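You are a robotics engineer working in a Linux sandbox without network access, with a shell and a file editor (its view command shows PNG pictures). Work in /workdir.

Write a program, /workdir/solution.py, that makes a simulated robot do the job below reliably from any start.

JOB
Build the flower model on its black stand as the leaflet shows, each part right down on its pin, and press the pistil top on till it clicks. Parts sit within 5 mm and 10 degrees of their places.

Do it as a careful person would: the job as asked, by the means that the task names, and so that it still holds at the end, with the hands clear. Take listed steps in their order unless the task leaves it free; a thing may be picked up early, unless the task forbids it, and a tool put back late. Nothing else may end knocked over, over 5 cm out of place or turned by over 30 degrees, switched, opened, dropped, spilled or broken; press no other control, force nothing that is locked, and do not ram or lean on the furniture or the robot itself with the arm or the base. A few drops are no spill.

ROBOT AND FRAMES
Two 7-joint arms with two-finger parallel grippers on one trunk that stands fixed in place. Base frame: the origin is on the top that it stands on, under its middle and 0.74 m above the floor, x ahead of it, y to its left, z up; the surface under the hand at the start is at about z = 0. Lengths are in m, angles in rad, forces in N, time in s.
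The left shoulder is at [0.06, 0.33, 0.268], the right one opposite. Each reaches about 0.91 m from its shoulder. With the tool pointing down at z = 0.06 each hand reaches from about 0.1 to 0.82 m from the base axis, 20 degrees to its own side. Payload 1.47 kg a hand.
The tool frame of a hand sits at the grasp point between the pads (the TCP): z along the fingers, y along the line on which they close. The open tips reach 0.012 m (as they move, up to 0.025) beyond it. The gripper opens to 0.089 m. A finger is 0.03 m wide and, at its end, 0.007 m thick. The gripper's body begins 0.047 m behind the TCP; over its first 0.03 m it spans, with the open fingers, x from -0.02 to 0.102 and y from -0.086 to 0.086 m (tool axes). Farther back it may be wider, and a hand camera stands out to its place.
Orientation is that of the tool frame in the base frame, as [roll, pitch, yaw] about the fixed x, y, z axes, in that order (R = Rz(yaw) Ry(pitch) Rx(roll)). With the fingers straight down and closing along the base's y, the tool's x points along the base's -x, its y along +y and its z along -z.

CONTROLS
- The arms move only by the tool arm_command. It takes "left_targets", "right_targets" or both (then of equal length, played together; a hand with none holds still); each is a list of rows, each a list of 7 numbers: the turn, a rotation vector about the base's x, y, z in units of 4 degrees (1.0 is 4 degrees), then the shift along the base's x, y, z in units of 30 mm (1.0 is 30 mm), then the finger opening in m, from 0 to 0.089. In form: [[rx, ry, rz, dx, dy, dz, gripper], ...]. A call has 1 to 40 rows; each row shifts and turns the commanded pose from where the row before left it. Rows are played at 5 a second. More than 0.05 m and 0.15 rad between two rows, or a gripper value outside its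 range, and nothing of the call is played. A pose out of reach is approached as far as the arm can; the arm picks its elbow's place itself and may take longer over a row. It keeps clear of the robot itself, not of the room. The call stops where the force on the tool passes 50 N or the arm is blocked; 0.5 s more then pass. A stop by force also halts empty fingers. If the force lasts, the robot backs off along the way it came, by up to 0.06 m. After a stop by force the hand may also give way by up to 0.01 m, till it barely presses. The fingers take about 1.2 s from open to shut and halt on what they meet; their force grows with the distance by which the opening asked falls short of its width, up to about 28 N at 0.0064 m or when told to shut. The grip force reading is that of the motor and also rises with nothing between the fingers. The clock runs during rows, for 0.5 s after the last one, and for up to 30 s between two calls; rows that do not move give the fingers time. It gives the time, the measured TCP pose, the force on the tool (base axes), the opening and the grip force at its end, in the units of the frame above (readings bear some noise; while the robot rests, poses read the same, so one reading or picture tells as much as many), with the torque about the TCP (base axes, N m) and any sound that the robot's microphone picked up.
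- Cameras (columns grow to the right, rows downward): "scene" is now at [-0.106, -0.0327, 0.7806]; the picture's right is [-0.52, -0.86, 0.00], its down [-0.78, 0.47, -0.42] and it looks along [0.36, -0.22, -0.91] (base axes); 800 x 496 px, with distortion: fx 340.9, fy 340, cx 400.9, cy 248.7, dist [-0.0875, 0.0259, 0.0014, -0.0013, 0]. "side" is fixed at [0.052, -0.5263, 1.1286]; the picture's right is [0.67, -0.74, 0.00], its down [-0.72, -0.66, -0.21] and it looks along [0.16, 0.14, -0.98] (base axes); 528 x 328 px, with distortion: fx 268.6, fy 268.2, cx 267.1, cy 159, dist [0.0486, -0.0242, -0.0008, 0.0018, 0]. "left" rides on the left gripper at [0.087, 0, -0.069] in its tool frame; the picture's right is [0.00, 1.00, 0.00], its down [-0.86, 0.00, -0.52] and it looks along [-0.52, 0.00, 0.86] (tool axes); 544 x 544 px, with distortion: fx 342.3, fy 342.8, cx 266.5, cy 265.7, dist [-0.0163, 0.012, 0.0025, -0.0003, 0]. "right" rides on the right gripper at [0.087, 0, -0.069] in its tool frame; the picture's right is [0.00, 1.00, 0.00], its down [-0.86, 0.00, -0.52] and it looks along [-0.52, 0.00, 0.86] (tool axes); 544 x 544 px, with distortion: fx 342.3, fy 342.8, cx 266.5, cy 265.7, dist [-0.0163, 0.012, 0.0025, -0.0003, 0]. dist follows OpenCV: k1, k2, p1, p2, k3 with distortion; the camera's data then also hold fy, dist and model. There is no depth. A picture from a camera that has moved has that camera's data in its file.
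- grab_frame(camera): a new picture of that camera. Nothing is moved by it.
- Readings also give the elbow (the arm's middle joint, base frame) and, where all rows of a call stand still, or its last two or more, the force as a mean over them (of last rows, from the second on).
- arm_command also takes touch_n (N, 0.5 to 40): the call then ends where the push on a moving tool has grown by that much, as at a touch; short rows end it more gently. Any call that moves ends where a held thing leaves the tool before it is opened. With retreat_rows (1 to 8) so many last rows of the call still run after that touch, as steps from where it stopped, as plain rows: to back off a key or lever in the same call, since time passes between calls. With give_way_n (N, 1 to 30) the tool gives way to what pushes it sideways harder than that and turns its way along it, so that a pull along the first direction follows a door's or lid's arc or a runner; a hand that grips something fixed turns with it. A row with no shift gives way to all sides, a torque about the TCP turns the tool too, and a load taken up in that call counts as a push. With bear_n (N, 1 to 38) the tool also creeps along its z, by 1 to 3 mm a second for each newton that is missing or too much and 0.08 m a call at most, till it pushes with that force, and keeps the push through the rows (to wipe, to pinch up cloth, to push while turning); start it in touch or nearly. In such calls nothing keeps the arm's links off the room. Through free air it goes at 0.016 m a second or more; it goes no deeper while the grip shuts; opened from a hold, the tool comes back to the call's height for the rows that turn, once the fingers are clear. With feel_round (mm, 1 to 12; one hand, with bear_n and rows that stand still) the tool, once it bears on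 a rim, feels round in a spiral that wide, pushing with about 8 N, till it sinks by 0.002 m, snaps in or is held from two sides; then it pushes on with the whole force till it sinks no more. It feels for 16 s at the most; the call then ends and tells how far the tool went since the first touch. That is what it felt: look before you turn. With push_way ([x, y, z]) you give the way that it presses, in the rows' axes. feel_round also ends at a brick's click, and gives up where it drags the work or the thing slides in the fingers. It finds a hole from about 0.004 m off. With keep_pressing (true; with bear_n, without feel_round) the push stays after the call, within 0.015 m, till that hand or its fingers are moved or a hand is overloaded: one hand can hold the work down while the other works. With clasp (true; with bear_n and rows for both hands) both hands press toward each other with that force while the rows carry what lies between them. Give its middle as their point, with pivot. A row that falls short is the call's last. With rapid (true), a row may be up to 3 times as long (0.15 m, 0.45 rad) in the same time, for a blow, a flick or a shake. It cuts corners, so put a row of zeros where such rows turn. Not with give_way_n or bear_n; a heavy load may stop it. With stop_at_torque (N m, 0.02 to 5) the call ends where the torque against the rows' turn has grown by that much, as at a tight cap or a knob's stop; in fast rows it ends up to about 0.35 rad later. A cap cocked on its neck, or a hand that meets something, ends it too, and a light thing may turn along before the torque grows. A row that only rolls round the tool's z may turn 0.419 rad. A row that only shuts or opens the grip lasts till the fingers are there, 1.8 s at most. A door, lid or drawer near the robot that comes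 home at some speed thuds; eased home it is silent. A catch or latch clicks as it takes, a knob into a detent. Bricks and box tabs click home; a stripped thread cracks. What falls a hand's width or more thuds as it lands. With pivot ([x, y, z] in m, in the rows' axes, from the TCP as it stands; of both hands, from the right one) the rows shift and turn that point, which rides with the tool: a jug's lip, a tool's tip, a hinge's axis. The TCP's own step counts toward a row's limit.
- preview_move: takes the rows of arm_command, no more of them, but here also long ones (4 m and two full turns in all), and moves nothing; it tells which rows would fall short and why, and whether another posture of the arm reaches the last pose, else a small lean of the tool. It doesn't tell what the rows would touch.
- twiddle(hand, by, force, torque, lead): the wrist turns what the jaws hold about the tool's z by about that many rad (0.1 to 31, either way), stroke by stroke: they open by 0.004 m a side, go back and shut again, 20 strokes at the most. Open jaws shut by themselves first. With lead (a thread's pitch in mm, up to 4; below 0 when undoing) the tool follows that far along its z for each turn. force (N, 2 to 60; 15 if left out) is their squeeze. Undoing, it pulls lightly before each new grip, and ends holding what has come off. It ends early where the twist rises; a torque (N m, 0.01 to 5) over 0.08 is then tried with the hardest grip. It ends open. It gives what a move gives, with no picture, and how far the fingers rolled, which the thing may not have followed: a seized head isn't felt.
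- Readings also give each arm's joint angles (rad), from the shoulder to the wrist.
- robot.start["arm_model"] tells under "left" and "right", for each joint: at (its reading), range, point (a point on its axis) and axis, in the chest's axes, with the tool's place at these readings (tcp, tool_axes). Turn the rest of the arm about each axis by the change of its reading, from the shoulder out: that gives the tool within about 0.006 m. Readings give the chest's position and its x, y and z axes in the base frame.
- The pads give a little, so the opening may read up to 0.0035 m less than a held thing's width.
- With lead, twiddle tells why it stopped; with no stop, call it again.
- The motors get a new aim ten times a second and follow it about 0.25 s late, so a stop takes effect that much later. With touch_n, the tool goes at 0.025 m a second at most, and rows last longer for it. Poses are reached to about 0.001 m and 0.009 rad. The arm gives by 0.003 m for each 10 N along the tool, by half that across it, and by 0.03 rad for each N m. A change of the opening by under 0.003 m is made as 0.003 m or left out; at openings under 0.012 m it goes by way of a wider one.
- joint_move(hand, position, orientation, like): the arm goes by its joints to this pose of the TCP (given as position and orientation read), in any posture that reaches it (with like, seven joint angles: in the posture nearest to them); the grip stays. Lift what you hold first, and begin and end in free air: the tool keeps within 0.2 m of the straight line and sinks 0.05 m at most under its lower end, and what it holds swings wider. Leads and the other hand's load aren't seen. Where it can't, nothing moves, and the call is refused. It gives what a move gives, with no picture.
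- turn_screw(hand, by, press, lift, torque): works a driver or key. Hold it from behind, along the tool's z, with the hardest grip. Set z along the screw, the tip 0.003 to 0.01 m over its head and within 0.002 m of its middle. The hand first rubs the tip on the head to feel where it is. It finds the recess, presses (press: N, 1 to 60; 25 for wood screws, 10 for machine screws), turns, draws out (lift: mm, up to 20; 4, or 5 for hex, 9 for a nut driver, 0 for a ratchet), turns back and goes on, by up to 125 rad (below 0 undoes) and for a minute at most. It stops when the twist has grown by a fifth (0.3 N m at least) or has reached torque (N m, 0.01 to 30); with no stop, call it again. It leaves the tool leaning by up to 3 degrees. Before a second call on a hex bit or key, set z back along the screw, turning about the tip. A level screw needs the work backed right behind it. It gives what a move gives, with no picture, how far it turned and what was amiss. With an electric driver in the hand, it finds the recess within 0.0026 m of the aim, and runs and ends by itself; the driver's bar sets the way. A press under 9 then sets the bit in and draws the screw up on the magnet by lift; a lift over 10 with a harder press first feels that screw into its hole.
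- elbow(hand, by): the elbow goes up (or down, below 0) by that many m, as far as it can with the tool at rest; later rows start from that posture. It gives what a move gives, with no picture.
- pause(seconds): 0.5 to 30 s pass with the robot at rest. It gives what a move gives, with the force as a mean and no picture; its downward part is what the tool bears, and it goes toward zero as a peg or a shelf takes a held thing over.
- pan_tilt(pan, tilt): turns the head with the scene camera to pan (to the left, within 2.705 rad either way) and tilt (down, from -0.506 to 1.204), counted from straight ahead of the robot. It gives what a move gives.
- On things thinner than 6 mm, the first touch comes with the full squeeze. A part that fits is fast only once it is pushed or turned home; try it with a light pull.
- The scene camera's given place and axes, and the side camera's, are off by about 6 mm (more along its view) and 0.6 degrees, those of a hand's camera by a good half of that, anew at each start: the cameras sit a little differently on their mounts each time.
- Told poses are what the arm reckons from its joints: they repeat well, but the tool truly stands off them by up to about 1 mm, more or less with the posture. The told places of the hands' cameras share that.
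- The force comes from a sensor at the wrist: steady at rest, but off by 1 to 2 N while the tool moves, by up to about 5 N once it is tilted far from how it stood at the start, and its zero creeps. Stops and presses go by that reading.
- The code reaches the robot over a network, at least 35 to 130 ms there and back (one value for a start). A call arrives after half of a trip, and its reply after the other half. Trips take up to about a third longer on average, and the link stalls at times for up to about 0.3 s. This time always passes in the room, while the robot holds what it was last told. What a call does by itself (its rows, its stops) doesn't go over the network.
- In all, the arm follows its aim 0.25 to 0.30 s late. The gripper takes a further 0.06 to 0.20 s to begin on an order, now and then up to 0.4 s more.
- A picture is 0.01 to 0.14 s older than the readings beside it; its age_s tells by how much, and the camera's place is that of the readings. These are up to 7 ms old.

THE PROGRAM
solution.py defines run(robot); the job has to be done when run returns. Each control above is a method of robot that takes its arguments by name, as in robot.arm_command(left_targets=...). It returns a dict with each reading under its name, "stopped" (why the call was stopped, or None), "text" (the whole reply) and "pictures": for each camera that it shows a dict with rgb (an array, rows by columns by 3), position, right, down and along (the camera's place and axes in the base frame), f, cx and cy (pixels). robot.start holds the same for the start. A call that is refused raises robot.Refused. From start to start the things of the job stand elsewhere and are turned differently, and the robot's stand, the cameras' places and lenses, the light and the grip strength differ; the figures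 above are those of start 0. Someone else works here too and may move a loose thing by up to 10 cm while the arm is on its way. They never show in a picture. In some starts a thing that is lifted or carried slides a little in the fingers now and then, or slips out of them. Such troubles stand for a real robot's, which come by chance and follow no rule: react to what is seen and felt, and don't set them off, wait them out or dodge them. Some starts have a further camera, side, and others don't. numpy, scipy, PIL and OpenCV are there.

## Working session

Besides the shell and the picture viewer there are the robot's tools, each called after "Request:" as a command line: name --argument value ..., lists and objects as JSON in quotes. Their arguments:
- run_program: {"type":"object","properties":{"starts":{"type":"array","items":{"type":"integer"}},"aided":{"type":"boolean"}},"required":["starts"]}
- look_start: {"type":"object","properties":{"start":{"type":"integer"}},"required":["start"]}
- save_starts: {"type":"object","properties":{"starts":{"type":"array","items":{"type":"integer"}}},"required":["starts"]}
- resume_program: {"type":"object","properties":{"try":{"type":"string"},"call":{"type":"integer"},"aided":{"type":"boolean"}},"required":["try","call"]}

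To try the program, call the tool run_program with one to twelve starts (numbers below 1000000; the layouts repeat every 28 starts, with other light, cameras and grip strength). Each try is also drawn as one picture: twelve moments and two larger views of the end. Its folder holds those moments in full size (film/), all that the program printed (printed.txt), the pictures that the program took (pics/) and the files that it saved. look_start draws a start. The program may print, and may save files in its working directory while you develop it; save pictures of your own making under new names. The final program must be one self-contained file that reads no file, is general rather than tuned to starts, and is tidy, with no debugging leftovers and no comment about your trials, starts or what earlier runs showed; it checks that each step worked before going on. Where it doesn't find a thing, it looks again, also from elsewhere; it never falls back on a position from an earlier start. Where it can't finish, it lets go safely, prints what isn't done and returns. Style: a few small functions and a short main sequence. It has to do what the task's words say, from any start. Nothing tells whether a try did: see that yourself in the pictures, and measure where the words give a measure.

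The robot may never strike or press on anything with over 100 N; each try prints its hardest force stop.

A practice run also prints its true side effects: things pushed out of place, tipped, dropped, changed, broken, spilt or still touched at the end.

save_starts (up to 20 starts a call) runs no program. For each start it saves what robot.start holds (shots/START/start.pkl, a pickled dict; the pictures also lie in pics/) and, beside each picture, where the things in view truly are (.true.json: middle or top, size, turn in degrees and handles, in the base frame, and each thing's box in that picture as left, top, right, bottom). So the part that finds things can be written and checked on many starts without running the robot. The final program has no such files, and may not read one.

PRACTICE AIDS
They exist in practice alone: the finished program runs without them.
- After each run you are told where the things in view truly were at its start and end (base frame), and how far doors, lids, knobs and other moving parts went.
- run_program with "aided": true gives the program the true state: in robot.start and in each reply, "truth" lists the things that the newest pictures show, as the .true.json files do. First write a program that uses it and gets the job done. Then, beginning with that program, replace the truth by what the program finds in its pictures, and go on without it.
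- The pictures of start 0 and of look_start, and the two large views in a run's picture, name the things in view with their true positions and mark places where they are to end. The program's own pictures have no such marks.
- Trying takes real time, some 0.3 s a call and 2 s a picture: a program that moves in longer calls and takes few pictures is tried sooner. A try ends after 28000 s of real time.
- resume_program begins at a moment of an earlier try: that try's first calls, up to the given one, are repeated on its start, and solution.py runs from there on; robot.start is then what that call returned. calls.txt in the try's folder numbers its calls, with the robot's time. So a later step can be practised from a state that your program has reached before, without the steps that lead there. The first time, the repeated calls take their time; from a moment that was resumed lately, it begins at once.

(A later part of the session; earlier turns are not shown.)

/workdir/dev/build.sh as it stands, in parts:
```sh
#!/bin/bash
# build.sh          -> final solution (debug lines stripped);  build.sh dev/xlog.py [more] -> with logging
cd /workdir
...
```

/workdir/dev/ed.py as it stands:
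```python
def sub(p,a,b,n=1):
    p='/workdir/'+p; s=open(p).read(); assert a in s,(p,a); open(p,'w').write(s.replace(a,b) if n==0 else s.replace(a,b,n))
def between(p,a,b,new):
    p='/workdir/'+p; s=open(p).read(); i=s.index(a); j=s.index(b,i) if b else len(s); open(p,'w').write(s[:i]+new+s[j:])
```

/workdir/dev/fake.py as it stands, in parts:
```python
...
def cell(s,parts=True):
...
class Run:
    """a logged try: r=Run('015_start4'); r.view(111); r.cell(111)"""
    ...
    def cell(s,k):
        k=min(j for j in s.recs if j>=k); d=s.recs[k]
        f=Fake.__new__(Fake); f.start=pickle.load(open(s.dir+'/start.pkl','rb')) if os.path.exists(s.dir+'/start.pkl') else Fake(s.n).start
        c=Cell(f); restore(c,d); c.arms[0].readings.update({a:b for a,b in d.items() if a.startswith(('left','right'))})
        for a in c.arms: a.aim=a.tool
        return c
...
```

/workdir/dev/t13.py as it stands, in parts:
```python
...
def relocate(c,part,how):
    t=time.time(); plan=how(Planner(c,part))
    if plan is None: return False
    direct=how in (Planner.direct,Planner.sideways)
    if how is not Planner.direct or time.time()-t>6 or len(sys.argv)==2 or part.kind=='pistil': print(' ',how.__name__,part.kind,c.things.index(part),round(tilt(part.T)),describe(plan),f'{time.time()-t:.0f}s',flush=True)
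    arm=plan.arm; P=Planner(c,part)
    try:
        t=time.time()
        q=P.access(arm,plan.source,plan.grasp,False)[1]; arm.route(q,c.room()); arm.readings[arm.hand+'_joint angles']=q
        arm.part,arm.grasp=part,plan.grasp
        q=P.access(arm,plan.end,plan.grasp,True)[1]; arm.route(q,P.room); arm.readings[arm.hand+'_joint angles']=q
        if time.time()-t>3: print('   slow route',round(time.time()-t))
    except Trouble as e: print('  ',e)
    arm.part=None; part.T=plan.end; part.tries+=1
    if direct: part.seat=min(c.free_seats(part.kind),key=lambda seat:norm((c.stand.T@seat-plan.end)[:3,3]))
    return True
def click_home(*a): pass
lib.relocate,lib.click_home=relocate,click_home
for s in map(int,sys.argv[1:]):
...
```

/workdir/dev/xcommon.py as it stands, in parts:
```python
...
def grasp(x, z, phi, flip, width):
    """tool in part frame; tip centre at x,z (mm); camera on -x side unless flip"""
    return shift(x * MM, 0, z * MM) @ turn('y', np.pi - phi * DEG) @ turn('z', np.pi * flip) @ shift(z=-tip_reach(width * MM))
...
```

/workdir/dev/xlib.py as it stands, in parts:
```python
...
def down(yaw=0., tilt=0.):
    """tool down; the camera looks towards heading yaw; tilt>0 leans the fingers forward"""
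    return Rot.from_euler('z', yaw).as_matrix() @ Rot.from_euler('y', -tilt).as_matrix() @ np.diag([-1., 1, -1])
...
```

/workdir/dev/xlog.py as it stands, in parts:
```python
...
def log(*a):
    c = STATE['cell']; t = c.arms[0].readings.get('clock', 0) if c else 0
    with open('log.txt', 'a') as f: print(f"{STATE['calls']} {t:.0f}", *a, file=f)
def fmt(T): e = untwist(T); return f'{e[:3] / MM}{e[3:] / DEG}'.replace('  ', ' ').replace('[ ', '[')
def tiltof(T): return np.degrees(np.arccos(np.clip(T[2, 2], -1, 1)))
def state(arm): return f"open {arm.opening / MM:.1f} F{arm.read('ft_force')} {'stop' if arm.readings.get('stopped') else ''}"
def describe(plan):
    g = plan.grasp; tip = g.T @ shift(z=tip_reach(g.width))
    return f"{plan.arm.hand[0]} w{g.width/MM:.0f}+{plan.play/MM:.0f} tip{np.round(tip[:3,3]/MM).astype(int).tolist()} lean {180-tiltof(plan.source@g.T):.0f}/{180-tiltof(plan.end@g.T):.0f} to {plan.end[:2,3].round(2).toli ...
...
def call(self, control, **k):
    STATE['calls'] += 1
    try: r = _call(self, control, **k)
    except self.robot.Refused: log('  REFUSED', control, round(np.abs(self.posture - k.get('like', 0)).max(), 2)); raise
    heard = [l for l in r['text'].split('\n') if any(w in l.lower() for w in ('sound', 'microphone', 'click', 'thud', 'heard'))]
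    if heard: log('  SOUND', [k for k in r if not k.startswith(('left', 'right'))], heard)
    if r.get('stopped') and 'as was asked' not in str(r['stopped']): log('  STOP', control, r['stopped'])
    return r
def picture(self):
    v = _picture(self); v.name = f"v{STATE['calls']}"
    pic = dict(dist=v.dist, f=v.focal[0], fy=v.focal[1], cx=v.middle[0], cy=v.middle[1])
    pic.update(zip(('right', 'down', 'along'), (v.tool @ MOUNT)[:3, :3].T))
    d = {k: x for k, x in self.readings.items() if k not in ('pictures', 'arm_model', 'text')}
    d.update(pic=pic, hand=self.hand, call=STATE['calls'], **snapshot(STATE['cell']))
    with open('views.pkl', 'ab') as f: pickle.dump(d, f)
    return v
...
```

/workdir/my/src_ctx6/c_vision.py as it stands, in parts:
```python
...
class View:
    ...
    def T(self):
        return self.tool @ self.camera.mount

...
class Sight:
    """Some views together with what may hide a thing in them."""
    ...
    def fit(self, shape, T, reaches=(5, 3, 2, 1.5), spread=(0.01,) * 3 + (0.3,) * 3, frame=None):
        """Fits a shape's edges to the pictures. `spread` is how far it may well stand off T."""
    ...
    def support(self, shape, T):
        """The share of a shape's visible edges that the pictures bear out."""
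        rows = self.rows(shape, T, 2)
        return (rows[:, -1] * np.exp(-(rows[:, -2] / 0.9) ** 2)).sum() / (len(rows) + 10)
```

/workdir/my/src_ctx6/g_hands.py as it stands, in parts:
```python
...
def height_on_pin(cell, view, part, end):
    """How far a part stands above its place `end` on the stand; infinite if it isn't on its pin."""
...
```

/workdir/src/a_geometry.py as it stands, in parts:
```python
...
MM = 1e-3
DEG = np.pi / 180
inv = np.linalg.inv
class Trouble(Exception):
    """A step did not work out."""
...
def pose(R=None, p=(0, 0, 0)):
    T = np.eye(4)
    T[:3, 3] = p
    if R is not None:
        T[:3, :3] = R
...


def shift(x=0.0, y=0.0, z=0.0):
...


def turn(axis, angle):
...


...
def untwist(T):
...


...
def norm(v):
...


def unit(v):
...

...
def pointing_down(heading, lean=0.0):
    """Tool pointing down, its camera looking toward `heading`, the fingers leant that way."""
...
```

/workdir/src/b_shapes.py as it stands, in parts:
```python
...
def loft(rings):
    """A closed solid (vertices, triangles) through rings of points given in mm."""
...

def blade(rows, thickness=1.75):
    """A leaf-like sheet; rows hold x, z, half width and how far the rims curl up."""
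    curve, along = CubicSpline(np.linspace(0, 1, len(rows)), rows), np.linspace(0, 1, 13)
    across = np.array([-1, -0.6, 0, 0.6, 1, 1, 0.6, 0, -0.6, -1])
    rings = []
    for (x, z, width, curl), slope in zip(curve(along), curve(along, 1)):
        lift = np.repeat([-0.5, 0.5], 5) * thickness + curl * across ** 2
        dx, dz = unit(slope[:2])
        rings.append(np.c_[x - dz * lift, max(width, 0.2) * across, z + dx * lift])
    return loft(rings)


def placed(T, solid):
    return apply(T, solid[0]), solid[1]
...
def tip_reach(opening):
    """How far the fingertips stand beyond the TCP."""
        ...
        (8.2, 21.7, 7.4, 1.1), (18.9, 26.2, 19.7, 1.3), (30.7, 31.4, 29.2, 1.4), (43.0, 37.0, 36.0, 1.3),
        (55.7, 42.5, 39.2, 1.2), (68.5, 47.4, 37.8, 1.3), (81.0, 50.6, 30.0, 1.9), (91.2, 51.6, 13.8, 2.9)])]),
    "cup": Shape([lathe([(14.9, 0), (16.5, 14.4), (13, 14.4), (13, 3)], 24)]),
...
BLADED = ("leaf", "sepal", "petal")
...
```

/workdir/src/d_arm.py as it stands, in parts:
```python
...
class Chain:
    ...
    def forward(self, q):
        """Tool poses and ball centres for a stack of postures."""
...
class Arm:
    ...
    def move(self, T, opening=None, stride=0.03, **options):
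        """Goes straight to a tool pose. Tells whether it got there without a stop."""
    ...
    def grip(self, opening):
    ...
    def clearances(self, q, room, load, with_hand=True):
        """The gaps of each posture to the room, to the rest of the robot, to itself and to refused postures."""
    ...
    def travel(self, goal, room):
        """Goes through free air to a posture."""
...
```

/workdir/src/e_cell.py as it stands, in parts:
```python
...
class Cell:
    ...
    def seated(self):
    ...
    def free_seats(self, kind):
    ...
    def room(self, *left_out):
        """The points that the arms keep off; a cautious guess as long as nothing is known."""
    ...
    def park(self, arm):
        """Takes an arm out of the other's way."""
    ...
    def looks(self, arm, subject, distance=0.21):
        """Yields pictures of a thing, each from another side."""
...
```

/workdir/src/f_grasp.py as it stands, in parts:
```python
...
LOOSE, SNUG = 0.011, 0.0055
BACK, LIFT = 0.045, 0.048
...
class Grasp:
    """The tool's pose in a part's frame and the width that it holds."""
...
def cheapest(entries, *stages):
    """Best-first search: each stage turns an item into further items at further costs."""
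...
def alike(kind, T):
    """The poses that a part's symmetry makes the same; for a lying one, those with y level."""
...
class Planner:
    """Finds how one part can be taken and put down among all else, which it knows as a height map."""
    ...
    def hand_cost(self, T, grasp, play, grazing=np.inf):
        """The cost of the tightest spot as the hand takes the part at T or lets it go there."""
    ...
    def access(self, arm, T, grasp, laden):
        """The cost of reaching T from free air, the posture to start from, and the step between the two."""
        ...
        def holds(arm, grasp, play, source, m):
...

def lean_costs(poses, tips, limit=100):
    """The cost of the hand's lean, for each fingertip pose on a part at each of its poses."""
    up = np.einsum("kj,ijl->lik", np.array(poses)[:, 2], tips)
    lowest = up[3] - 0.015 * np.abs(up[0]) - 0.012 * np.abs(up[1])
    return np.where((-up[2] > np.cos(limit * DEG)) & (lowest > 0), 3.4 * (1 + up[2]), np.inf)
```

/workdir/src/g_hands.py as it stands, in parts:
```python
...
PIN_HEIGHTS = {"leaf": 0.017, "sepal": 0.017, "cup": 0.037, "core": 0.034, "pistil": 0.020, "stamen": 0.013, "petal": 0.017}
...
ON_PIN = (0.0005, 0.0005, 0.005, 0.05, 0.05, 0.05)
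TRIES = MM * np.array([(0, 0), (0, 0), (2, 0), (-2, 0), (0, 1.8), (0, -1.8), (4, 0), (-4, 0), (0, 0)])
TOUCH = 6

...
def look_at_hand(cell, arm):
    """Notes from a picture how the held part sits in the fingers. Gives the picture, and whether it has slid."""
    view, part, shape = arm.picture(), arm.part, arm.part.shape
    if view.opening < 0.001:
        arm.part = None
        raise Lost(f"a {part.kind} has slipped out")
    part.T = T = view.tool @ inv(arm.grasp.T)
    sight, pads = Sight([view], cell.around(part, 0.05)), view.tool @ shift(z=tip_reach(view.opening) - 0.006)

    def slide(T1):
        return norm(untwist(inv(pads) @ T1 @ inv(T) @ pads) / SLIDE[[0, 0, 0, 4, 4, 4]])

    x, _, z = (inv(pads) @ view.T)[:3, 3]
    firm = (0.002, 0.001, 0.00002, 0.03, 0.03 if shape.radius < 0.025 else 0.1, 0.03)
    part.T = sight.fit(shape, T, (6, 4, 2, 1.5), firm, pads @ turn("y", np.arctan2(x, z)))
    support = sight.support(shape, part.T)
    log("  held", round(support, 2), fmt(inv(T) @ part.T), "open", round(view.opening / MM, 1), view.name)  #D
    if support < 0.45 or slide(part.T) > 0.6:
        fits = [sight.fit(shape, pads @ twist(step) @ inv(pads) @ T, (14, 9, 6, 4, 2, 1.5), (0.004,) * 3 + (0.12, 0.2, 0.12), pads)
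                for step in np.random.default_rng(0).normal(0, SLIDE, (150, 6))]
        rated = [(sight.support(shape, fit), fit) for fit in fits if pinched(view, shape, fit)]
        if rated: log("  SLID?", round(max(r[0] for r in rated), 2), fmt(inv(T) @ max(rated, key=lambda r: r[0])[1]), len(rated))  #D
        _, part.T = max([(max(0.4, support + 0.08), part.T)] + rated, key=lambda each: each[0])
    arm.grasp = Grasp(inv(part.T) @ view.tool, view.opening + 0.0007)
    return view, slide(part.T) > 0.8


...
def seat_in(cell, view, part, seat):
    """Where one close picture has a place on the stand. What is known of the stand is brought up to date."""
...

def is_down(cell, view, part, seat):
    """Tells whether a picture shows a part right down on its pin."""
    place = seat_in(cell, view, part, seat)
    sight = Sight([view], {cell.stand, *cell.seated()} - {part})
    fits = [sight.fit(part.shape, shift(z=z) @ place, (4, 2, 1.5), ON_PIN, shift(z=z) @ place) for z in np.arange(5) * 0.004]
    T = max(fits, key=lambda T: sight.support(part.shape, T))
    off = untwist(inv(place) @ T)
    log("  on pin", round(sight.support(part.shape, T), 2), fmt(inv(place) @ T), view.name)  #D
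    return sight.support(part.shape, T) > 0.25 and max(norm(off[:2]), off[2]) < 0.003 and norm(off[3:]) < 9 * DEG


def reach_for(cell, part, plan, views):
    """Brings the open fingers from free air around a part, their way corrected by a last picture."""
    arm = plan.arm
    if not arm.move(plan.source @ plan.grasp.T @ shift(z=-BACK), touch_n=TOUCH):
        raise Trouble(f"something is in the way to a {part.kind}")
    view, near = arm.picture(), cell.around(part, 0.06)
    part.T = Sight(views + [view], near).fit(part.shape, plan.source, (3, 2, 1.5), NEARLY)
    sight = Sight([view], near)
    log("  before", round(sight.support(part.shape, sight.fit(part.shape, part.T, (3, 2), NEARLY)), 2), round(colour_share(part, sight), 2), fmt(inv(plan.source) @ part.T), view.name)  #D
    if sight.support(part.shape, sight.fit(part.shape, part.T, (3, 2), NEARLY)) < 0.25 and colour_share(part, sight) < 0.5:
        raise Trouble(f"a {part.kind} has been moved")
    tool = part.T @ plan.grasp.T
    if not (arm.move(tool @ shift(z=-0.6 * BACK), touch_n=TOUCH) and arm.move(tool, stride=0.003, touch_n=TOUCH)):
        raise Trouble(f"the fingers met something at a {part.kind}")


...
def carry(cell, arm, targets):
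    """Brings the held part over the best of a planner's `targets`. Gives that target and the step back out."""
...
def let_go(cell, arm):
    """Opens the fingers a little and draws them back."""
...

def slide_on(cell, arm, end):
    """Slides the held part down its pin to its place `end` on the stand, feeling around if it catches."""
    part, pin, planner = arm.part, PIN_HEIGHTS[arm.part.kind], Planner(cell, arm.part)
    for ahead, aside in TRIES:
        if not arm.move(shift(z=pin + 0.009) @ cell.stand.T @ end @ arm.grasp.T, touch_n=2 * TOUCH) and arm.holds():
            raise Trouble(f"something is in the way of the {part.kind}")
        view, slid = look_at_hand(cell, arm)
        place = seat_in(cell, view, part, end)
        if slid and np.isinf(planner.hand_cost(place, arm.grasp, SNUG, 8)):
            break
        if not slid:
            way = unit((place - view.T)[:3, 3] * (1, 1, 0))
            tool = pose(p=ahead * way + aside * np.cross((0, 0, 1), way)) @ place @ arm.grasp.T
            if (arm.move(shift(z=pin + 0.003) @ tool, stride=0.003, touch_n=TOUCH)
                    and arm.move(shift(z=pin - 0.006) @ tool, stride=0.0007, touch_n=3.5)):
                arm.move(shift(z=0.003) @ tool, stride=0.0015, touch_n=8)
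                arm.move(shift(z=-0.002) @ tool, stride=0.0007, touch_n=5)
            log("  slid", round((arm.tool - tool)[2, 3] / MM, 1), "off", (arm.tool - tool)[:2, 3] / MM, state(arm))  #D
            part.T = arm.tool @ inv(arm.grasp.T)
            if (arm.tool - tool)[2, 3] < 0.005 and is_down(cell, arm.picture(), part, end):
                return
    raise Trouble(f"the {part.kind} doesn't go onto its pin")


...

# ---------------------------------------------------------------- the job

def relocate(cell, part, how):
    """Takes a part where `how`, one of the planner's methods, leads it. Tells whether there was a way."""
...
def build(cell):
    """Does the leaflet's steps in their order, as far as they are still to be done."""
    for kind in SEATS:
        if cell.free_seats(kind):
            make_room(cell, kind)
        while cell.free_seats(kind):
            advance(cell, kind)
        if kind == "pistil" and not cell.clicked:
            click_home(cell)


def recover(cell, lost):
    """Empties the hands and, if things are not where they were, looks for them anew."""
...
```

View /workdir/my/v.png

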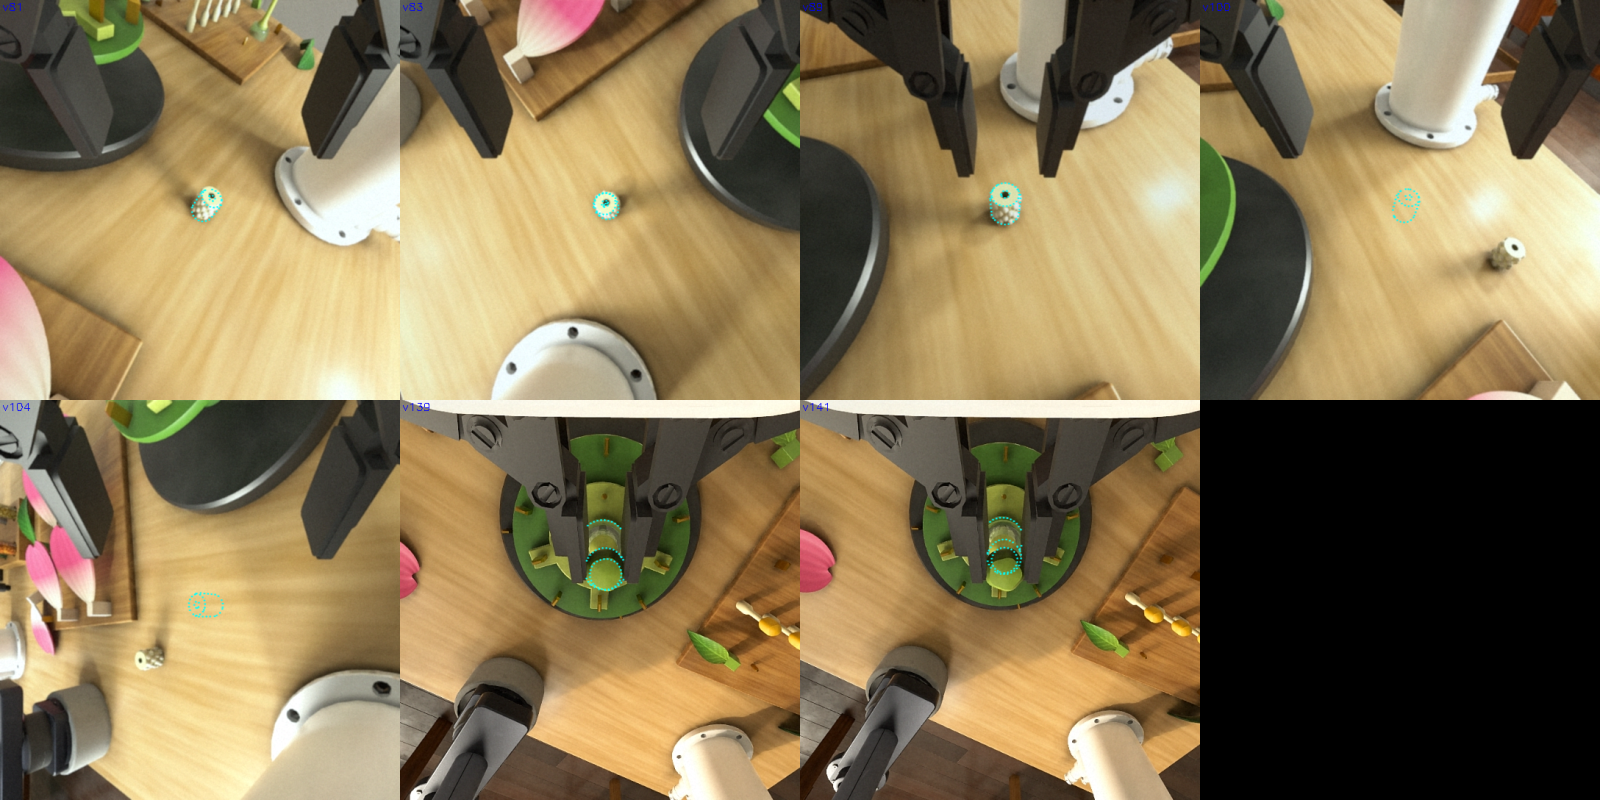

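```bash
cd /workdir && grep -h "DEVIATION\|BLACKLIST\|ASTRAY" runs/020*/log.txt; sed -n '146,160p' runs/020_start11/calls.txt | cut -c1-330; cd dev; python - <<'EOF'
from fake import *
r=Run('020_start11'); c=r.cell(150); a=c.arms[1]
for q in ([1.43,-1.22,0.4,1.22,-0.03,2.33,-2.01],np.array([1.43,-1.22,0.4,1.22,-0.03,2.33,-2.01])+[-2.09, 1.28, -1.88, -0.27, -0.76, 0.65, 1.69],[2.09, -1.1, 0.88, 2.32, -1.05, 1.67, -2.59]):
    q=np.array(q); T,cs=a.chain.forward(q); print(fmt(T),T[:3,2],a.clearances(q[None],c.room(),a.load)*1000, cs[[6,11]])
print(a.chain.limits)
EOF
```

```text
152 341   DEVIATION [-2.09, 1.28, -1.88, -0.27, -0.76, 0.65, 1.69] [1.43, -1.22, 0.4, 1.22, -0.03, 2.33, -2.01]
156 352   DEVIATION [0.63, 0.5, -0.21, -0.05, -0.29, 0.58, 0.2] [2.09, -1.1, 0.88, 2.32, -1.05, 1.67, -2.59]
146 298.9 s grab_frame
147 324.1 s joint_move
148 327.5 s joint_move
149 330.5 s joint_move
150 330.6 s grab_frame
151 337.2 s joint_move
152 341.2 s joint_move
153 346.2 s joint_move
154 347.7 s joint_move
155 349.7 s joint_move
156 352.1 s joint_move
157 354.4 s joint_move
158 356.2 s joint_move
159 357.3 s joint_move
160 357.4 s grab_frame
[-72.3 -423.2 624.5][-39.7 135.6 51.4] [ 0.3  0.7 -0.7] [[ 271.8  266.9  206.7 2670. ]] [[ 0.  -0.6  0.4]
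 [-0.1 -0.7  0.7]]
[-69.7 -421.1 626.3][-39.4 136.3 51.8] [ 0.3  0.7 -0.7] [[ 389.6  230.5  104.4 2670. ]] [[ 0.  -0.4  0.6]
 [-0.1 -0.6  0.8]]
[-111.2 -226.  588.6][-62.2 45.4  5.3] [0.5 0.8 0.2] [[ 291.6  125.9  179.3 2670. ]] [[ 0.2 -0.5  0.5]
 [-0.2 -0.5  0.6]]
[[-3.1  3.1]
 [-2.   2.1]
 [-3.1  3.1]
 [-0.1  3.2]
 [-3.1  3.1]
 [-1.7  3.1]
 [-3.1  3.1]]
```

```bash
cd /workdir/dev && cat > /tmp/e4.py <<'EOF'
from ed import *
sub('src/b_shapes.py','def blade(rows, thickness=1.75):','def blade(rows, notch=0.0, thickness=1.75):')
sub('src/b_shapes.py','''    return loft(rings)


def placed''','''    rings[-1][across == 0, 0] -= notch
    return loft(rings)


def placed''')
sub('src/b_shapes.py','(91.2, 51.6, 13.8, 2.9)])]),','(91.2, 51.6, 13.8, 2.9)], 2.2)]),')
sub('src/f_grasp.py','''

def lean_costs(''','''
    def pressing(self):
        """The best way to set the shut fingertips on the part, right over its pin: arm, posture, step out, tool pose."""
        kind, points = self.part.kind, self.part.shape.points
        top = shift(z=points[norm(points[:, :2]) < 0.005, 2].max())
        tips = [top @ pointing_down(0)]
        if kind in BLADED:
            tips = [top @ shift(0.003) @ pointing_down(0, -lean * DEG) @ shift(0.0136) @ turn("z", flip)
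                    for lean in (15, 24) for flip in (0, np.pi)]

        def goes(arm, T, grasp):
            cost, posture, out = self.access(arm, T, grasp, False)
            return [(cost, (arm, posture, out, T @ grasp.T))]

        ways = product(self.cell.arms, alike(kind, self.part.T)[:24:3], [Grasp(T @ shift(z=-tip_reach(0)), 0) for T in tips])
        return cheapest([(0, way) for way in ways], lambda *way: [(self.hand_cost(*way[1:], 0), way)], goes)


def lean_costs(''')
sub('src/g_hands.py','TRIES = MM * np.array([(0, 0), (0, 0), (2, 0), (-2, 0), (0, 1.8), (0, -1.8), (4, 0), (-4, 0), (0, 0)])\n','')
sub('src/g_hands.py','''firm = (0.002, 0.001, 0.00002, 0.03,''','''firm = (0.002, 0.001, 0.002 if part.kind in BLADED else 0.00002, 0.03,''')
between('src/g_hands.py','def is_down(','def reach_for','''def height_on_pin(cell, view, part, seat):
    """How far above its seat a picture shows a part; infinite if it isn't on its pin."""
    place = seat_in(cell, view, part, seat)
    sight = Sight([view], {cell.stand, *cell.seated()} - {part})
    fits = [sight.fit(part.shape, shift(z=z) @ place, (4, 2, 1.5), ON_PIN, shift(z=z) @ place) for z in np.arange(5) * 0.004]
    T = max(fits, key=lambda T: sight.support(part.shape, T))
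    off = untwist(inv(place) @ T)
    log("  on pin", round(sight.support(part.shape, T), 2), fmt(inv(place) @ T), view.name)  #D
    return off[2] if sight.support(part.shape, T) > 0.25 and norm(off[:2]) < 0.003 and norm(off[3:]) < 9 * DEG else np.inf


''')
between('src/g_hands.py','def slide_on(','''

# ---------------------------------------------------------------- the job''','''def lower(arm, tool, pin):
    """Lowers a held part onto a pin of some height till it meets something. Gives how far short of `tool` it ends."""
    if (arm.move(shift(z=pin + 0.003) @ tool, stride=0.003, touch_n=TOUCH)
            and arm.move(shift(z=pin - 0.006) @ tool, stride=0.0007, touch_n=3.5)):
        arm.move(shift(z=0.003) @ tool, stride=0.0015, touch_n=8)
        arm.move(shift(z=-0.002) @ tool, stride=0.0007, touch_n=5)
    log("  slid", round((arm.tool - tool)[2, 3] / MM, 1), "off", (arm.tool - tool)[:2, 3] / MM, state(arm))  #D
    return (arm.tool - tool)[2, 3]


def slide_on(cell, arm, end):
    """Slides the held part down its pin to `end` on the stand. If it catches, tries around where it went deepest."""
    part, pin, planner = arm.part, PIN_HEIGHTS[arm.part.kind], Planner(cell, arm.part)
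    offsets, best = [(0, 0), *product(np.arange(-3, 4) * 0.002, np.arange(-2, 3) * 0.0018)], (np.inf, (0, 0))
    for _ in range(12):
        if not arm.move(shift(z=pin + 0.009) @ cell.stand.T @ end @ arm.grasp.T, touch_n=2 * TOUCH) and arm.holds():
            raise Trouble(f"something is in the way of the {part.kind}")
        view, slid = look_at_hand(cell, arm)
        place = seat_in(cell, view, part, end)
        if slid and np.isinf(planner.hand_cost(place, arm.grasp, SNUG, 8)):
            break
        if not slid:
            offset = offsets.pop(norm(np.subtract(offsets, best[1]) * (0.6, 1)).argmin())
            way = unit((place - view.T)[:3, 3] * (1, 1, 0))
            log("  try", np.array(offset) / MM)  #D
            short = lower(arm, pose(p=offset @ np.array([way, np.cross((0, 0, 1), way)])) @ place @ arm.grasp.T, pin)
            best, part.T = min(best, (max(short, pin - 0.006) + norm(offset), offset)), arm.tool @ inv(arm.grasp.T)
            if short < 0.005 and height_on_pin(cell, arm.picture(), part, end) < 0.007:
                return
    raise Trouble(f"the {part.kind} doesn't go onto its pin")


def press(cell, part, forces):
    """Presses a part down its pin with shut fingers, harder and harder till it clicks. Tells whether it did."""
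    way = Planner(cell, part).pressing()
    if way is None:
        log("  no way to press")  #D
        return False
    arm, posture, out, tool = way
    cell.park(arm.other)
    arm.travel(posture, cell.room())
    arm.grip(0)
    tool, clicked = seat_in(cell, arm.picture(), part, inv(cell.stand.T) @ tool), False
    arm.move(tool @ shift(z=-BACK), touch_n=TOUCH)
    for force in forces:
        if not clicked and arm.move(shift(z=0.009) @ tool, touch_n=TOUCH):
            arm.move(shift(z=-0.005 - 0.0004 * force) @ tool, stride=0.0006, touch_n=force)
            clicked = any(sound in arm.readings["text"] for sound in ("snap", "click"))
    height = (arm.tool - tool)[2, 3]
    log("  press", arm.hand, round(height / MM, 1), state(arm), "lean", round(180 - tiltof(tool)))  #D
    arm.move(tool @ shift(z=-BACK))
    arm.move(out @ arm.aim)
    if abs(height) > 0.004:
        part.seat = None
        raise Trouble(f"the {part.kind} isn't down on its pin")
    return clicked


def insert(cell, arm):
    """Sets the held part on a free pin and sees that it is right down. If it doesn't go on, it is still held."""
    part = arm.part
    end, out = carry(cell, arm, Planner.on_seats)
    gate, end = arm.aim, inv(cell.stand.T) @ end
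    log("  to", part.kind, (end[:2, 3] / MM).round(), "lean", round(180 - tiltof(gate)))  #D
    try:
        slide_on(cell, arm, end)
    except Trouble:
        cell.mishaps.append((arm, cell.stand.T @ end @ arm.grasp.T))
        arm.move(shift(z=max(0, gate[2, 3] - out[2, 3] - arm.aim[2, 3])) @ arm.aim, touch_n=2 * TOUCH)
        arm.move(gate)
        raise
    part.T, part.seat = cell.stand.T @ end, min(cell.free_seats(part.kind), key=lambda seat: norm((seat - end)[:3, 3]))
    let_go(cell, arm)
    views = chain([arm.picture()], islice(cell.looks(arm, part), 3))
    arm.move(out @ arm.aim)
    height = next(filter(np.isfinite, (height_on_pin(cell, view, part, end) for view in views)), None)
    if height is None:
        part.seat = None
        raise Trouble(f"the {part.kind} hasn't stayed on its pin")
    if height > 0.002 and part.kind != "pistil":
        press(cell, part, [TOUCH])
''')
sub('src/g_hands.py','''        if kind == "pistil" and not cell.clicked:
            click_home(cell)
''','''        if kind == "pistil" and not cell.clicked:
            cell.clicked = press(cell, next(part for part in cell.seated() if part.kind == kind), [20, 34])
            if not cell.clicked:
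                raise Trouble("the pistil top doesn't click")
''')
sub('dev/t13.py','''def click_home(*a): pass
lib.relocate,lib.click_home=relocate,click_home''','''def press(*a): return True
lib.relocate,lib.press=relocate,press''')
sub('dev/t13.py','''    return True
def press''','''    if direct and part.kind not in ('cup','core') and Planner(c,part).pressing() is None: print('   no press for',part.kind)
    return True
def press''')
sub('dev/xlog.py',"log('  SOUND', [k for k in r if not k.startswith(('left', 'right'))], heard)","log('  SOUND', r.get('heard'))")
EOF
PYTHONPATH=. python /tmp/e4.py; ./build.sh dev/xlog.py; export OMP_NUM_THREADS=1; (timeout 560 python t13.py 10 12 5 > /tmp/a.txt 2>&1 &  timeout 560 python t13.py 11 7 4 > /tmp/b.txt 2>&1; wait); cat /tmp/a.txt /tmp/b.txt | grep -v "detour\|direct\|aside"
```

```text
layout 10
   no press for leaf
   no press for leaf
  time 36
layout 12
   no press for leaf
   no press for leaf
  time 46
layout 5
   no press for leaf
   no press for leaf
   slow route 5
  time 45
layout 11
   no press for leaf
   no press for leaf
  time 51
layout 7
   no press for leaf
   no press for leaf
   slow route 3
  time 39
layout 4
   no press for leaf
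   no press for leaf
  time 56
```

```bash
cd /workdir && ls && wc -l src/* && cat dev/build.sh
```

```text
__pycache__
dev
my
pics
runs
shots
solution.py
src
start0
   78 src/a_geometry.py
  156 src/b_shapes.py
  222 src/c_vision.py
  238 src/c_wsearch.py
  283 src/d_arm.py
  154 src/e_cell.py
  305 src/f_grasp.py
  341 src/g_hands.py
 1777 total
#!/bin/bash
# build.sh          -> final solution (debug lines stripped);  build.sh dev/xlog.py [more] -> with logging
cd /workdir
if [ $# -eq 0 ]; then cat src/[a-z]_*.py | grep -v '#D$' > solution.py; else cat src/[a-z]_*.py "$@" > solution.py; fi
python -m py_compile solution.py
```

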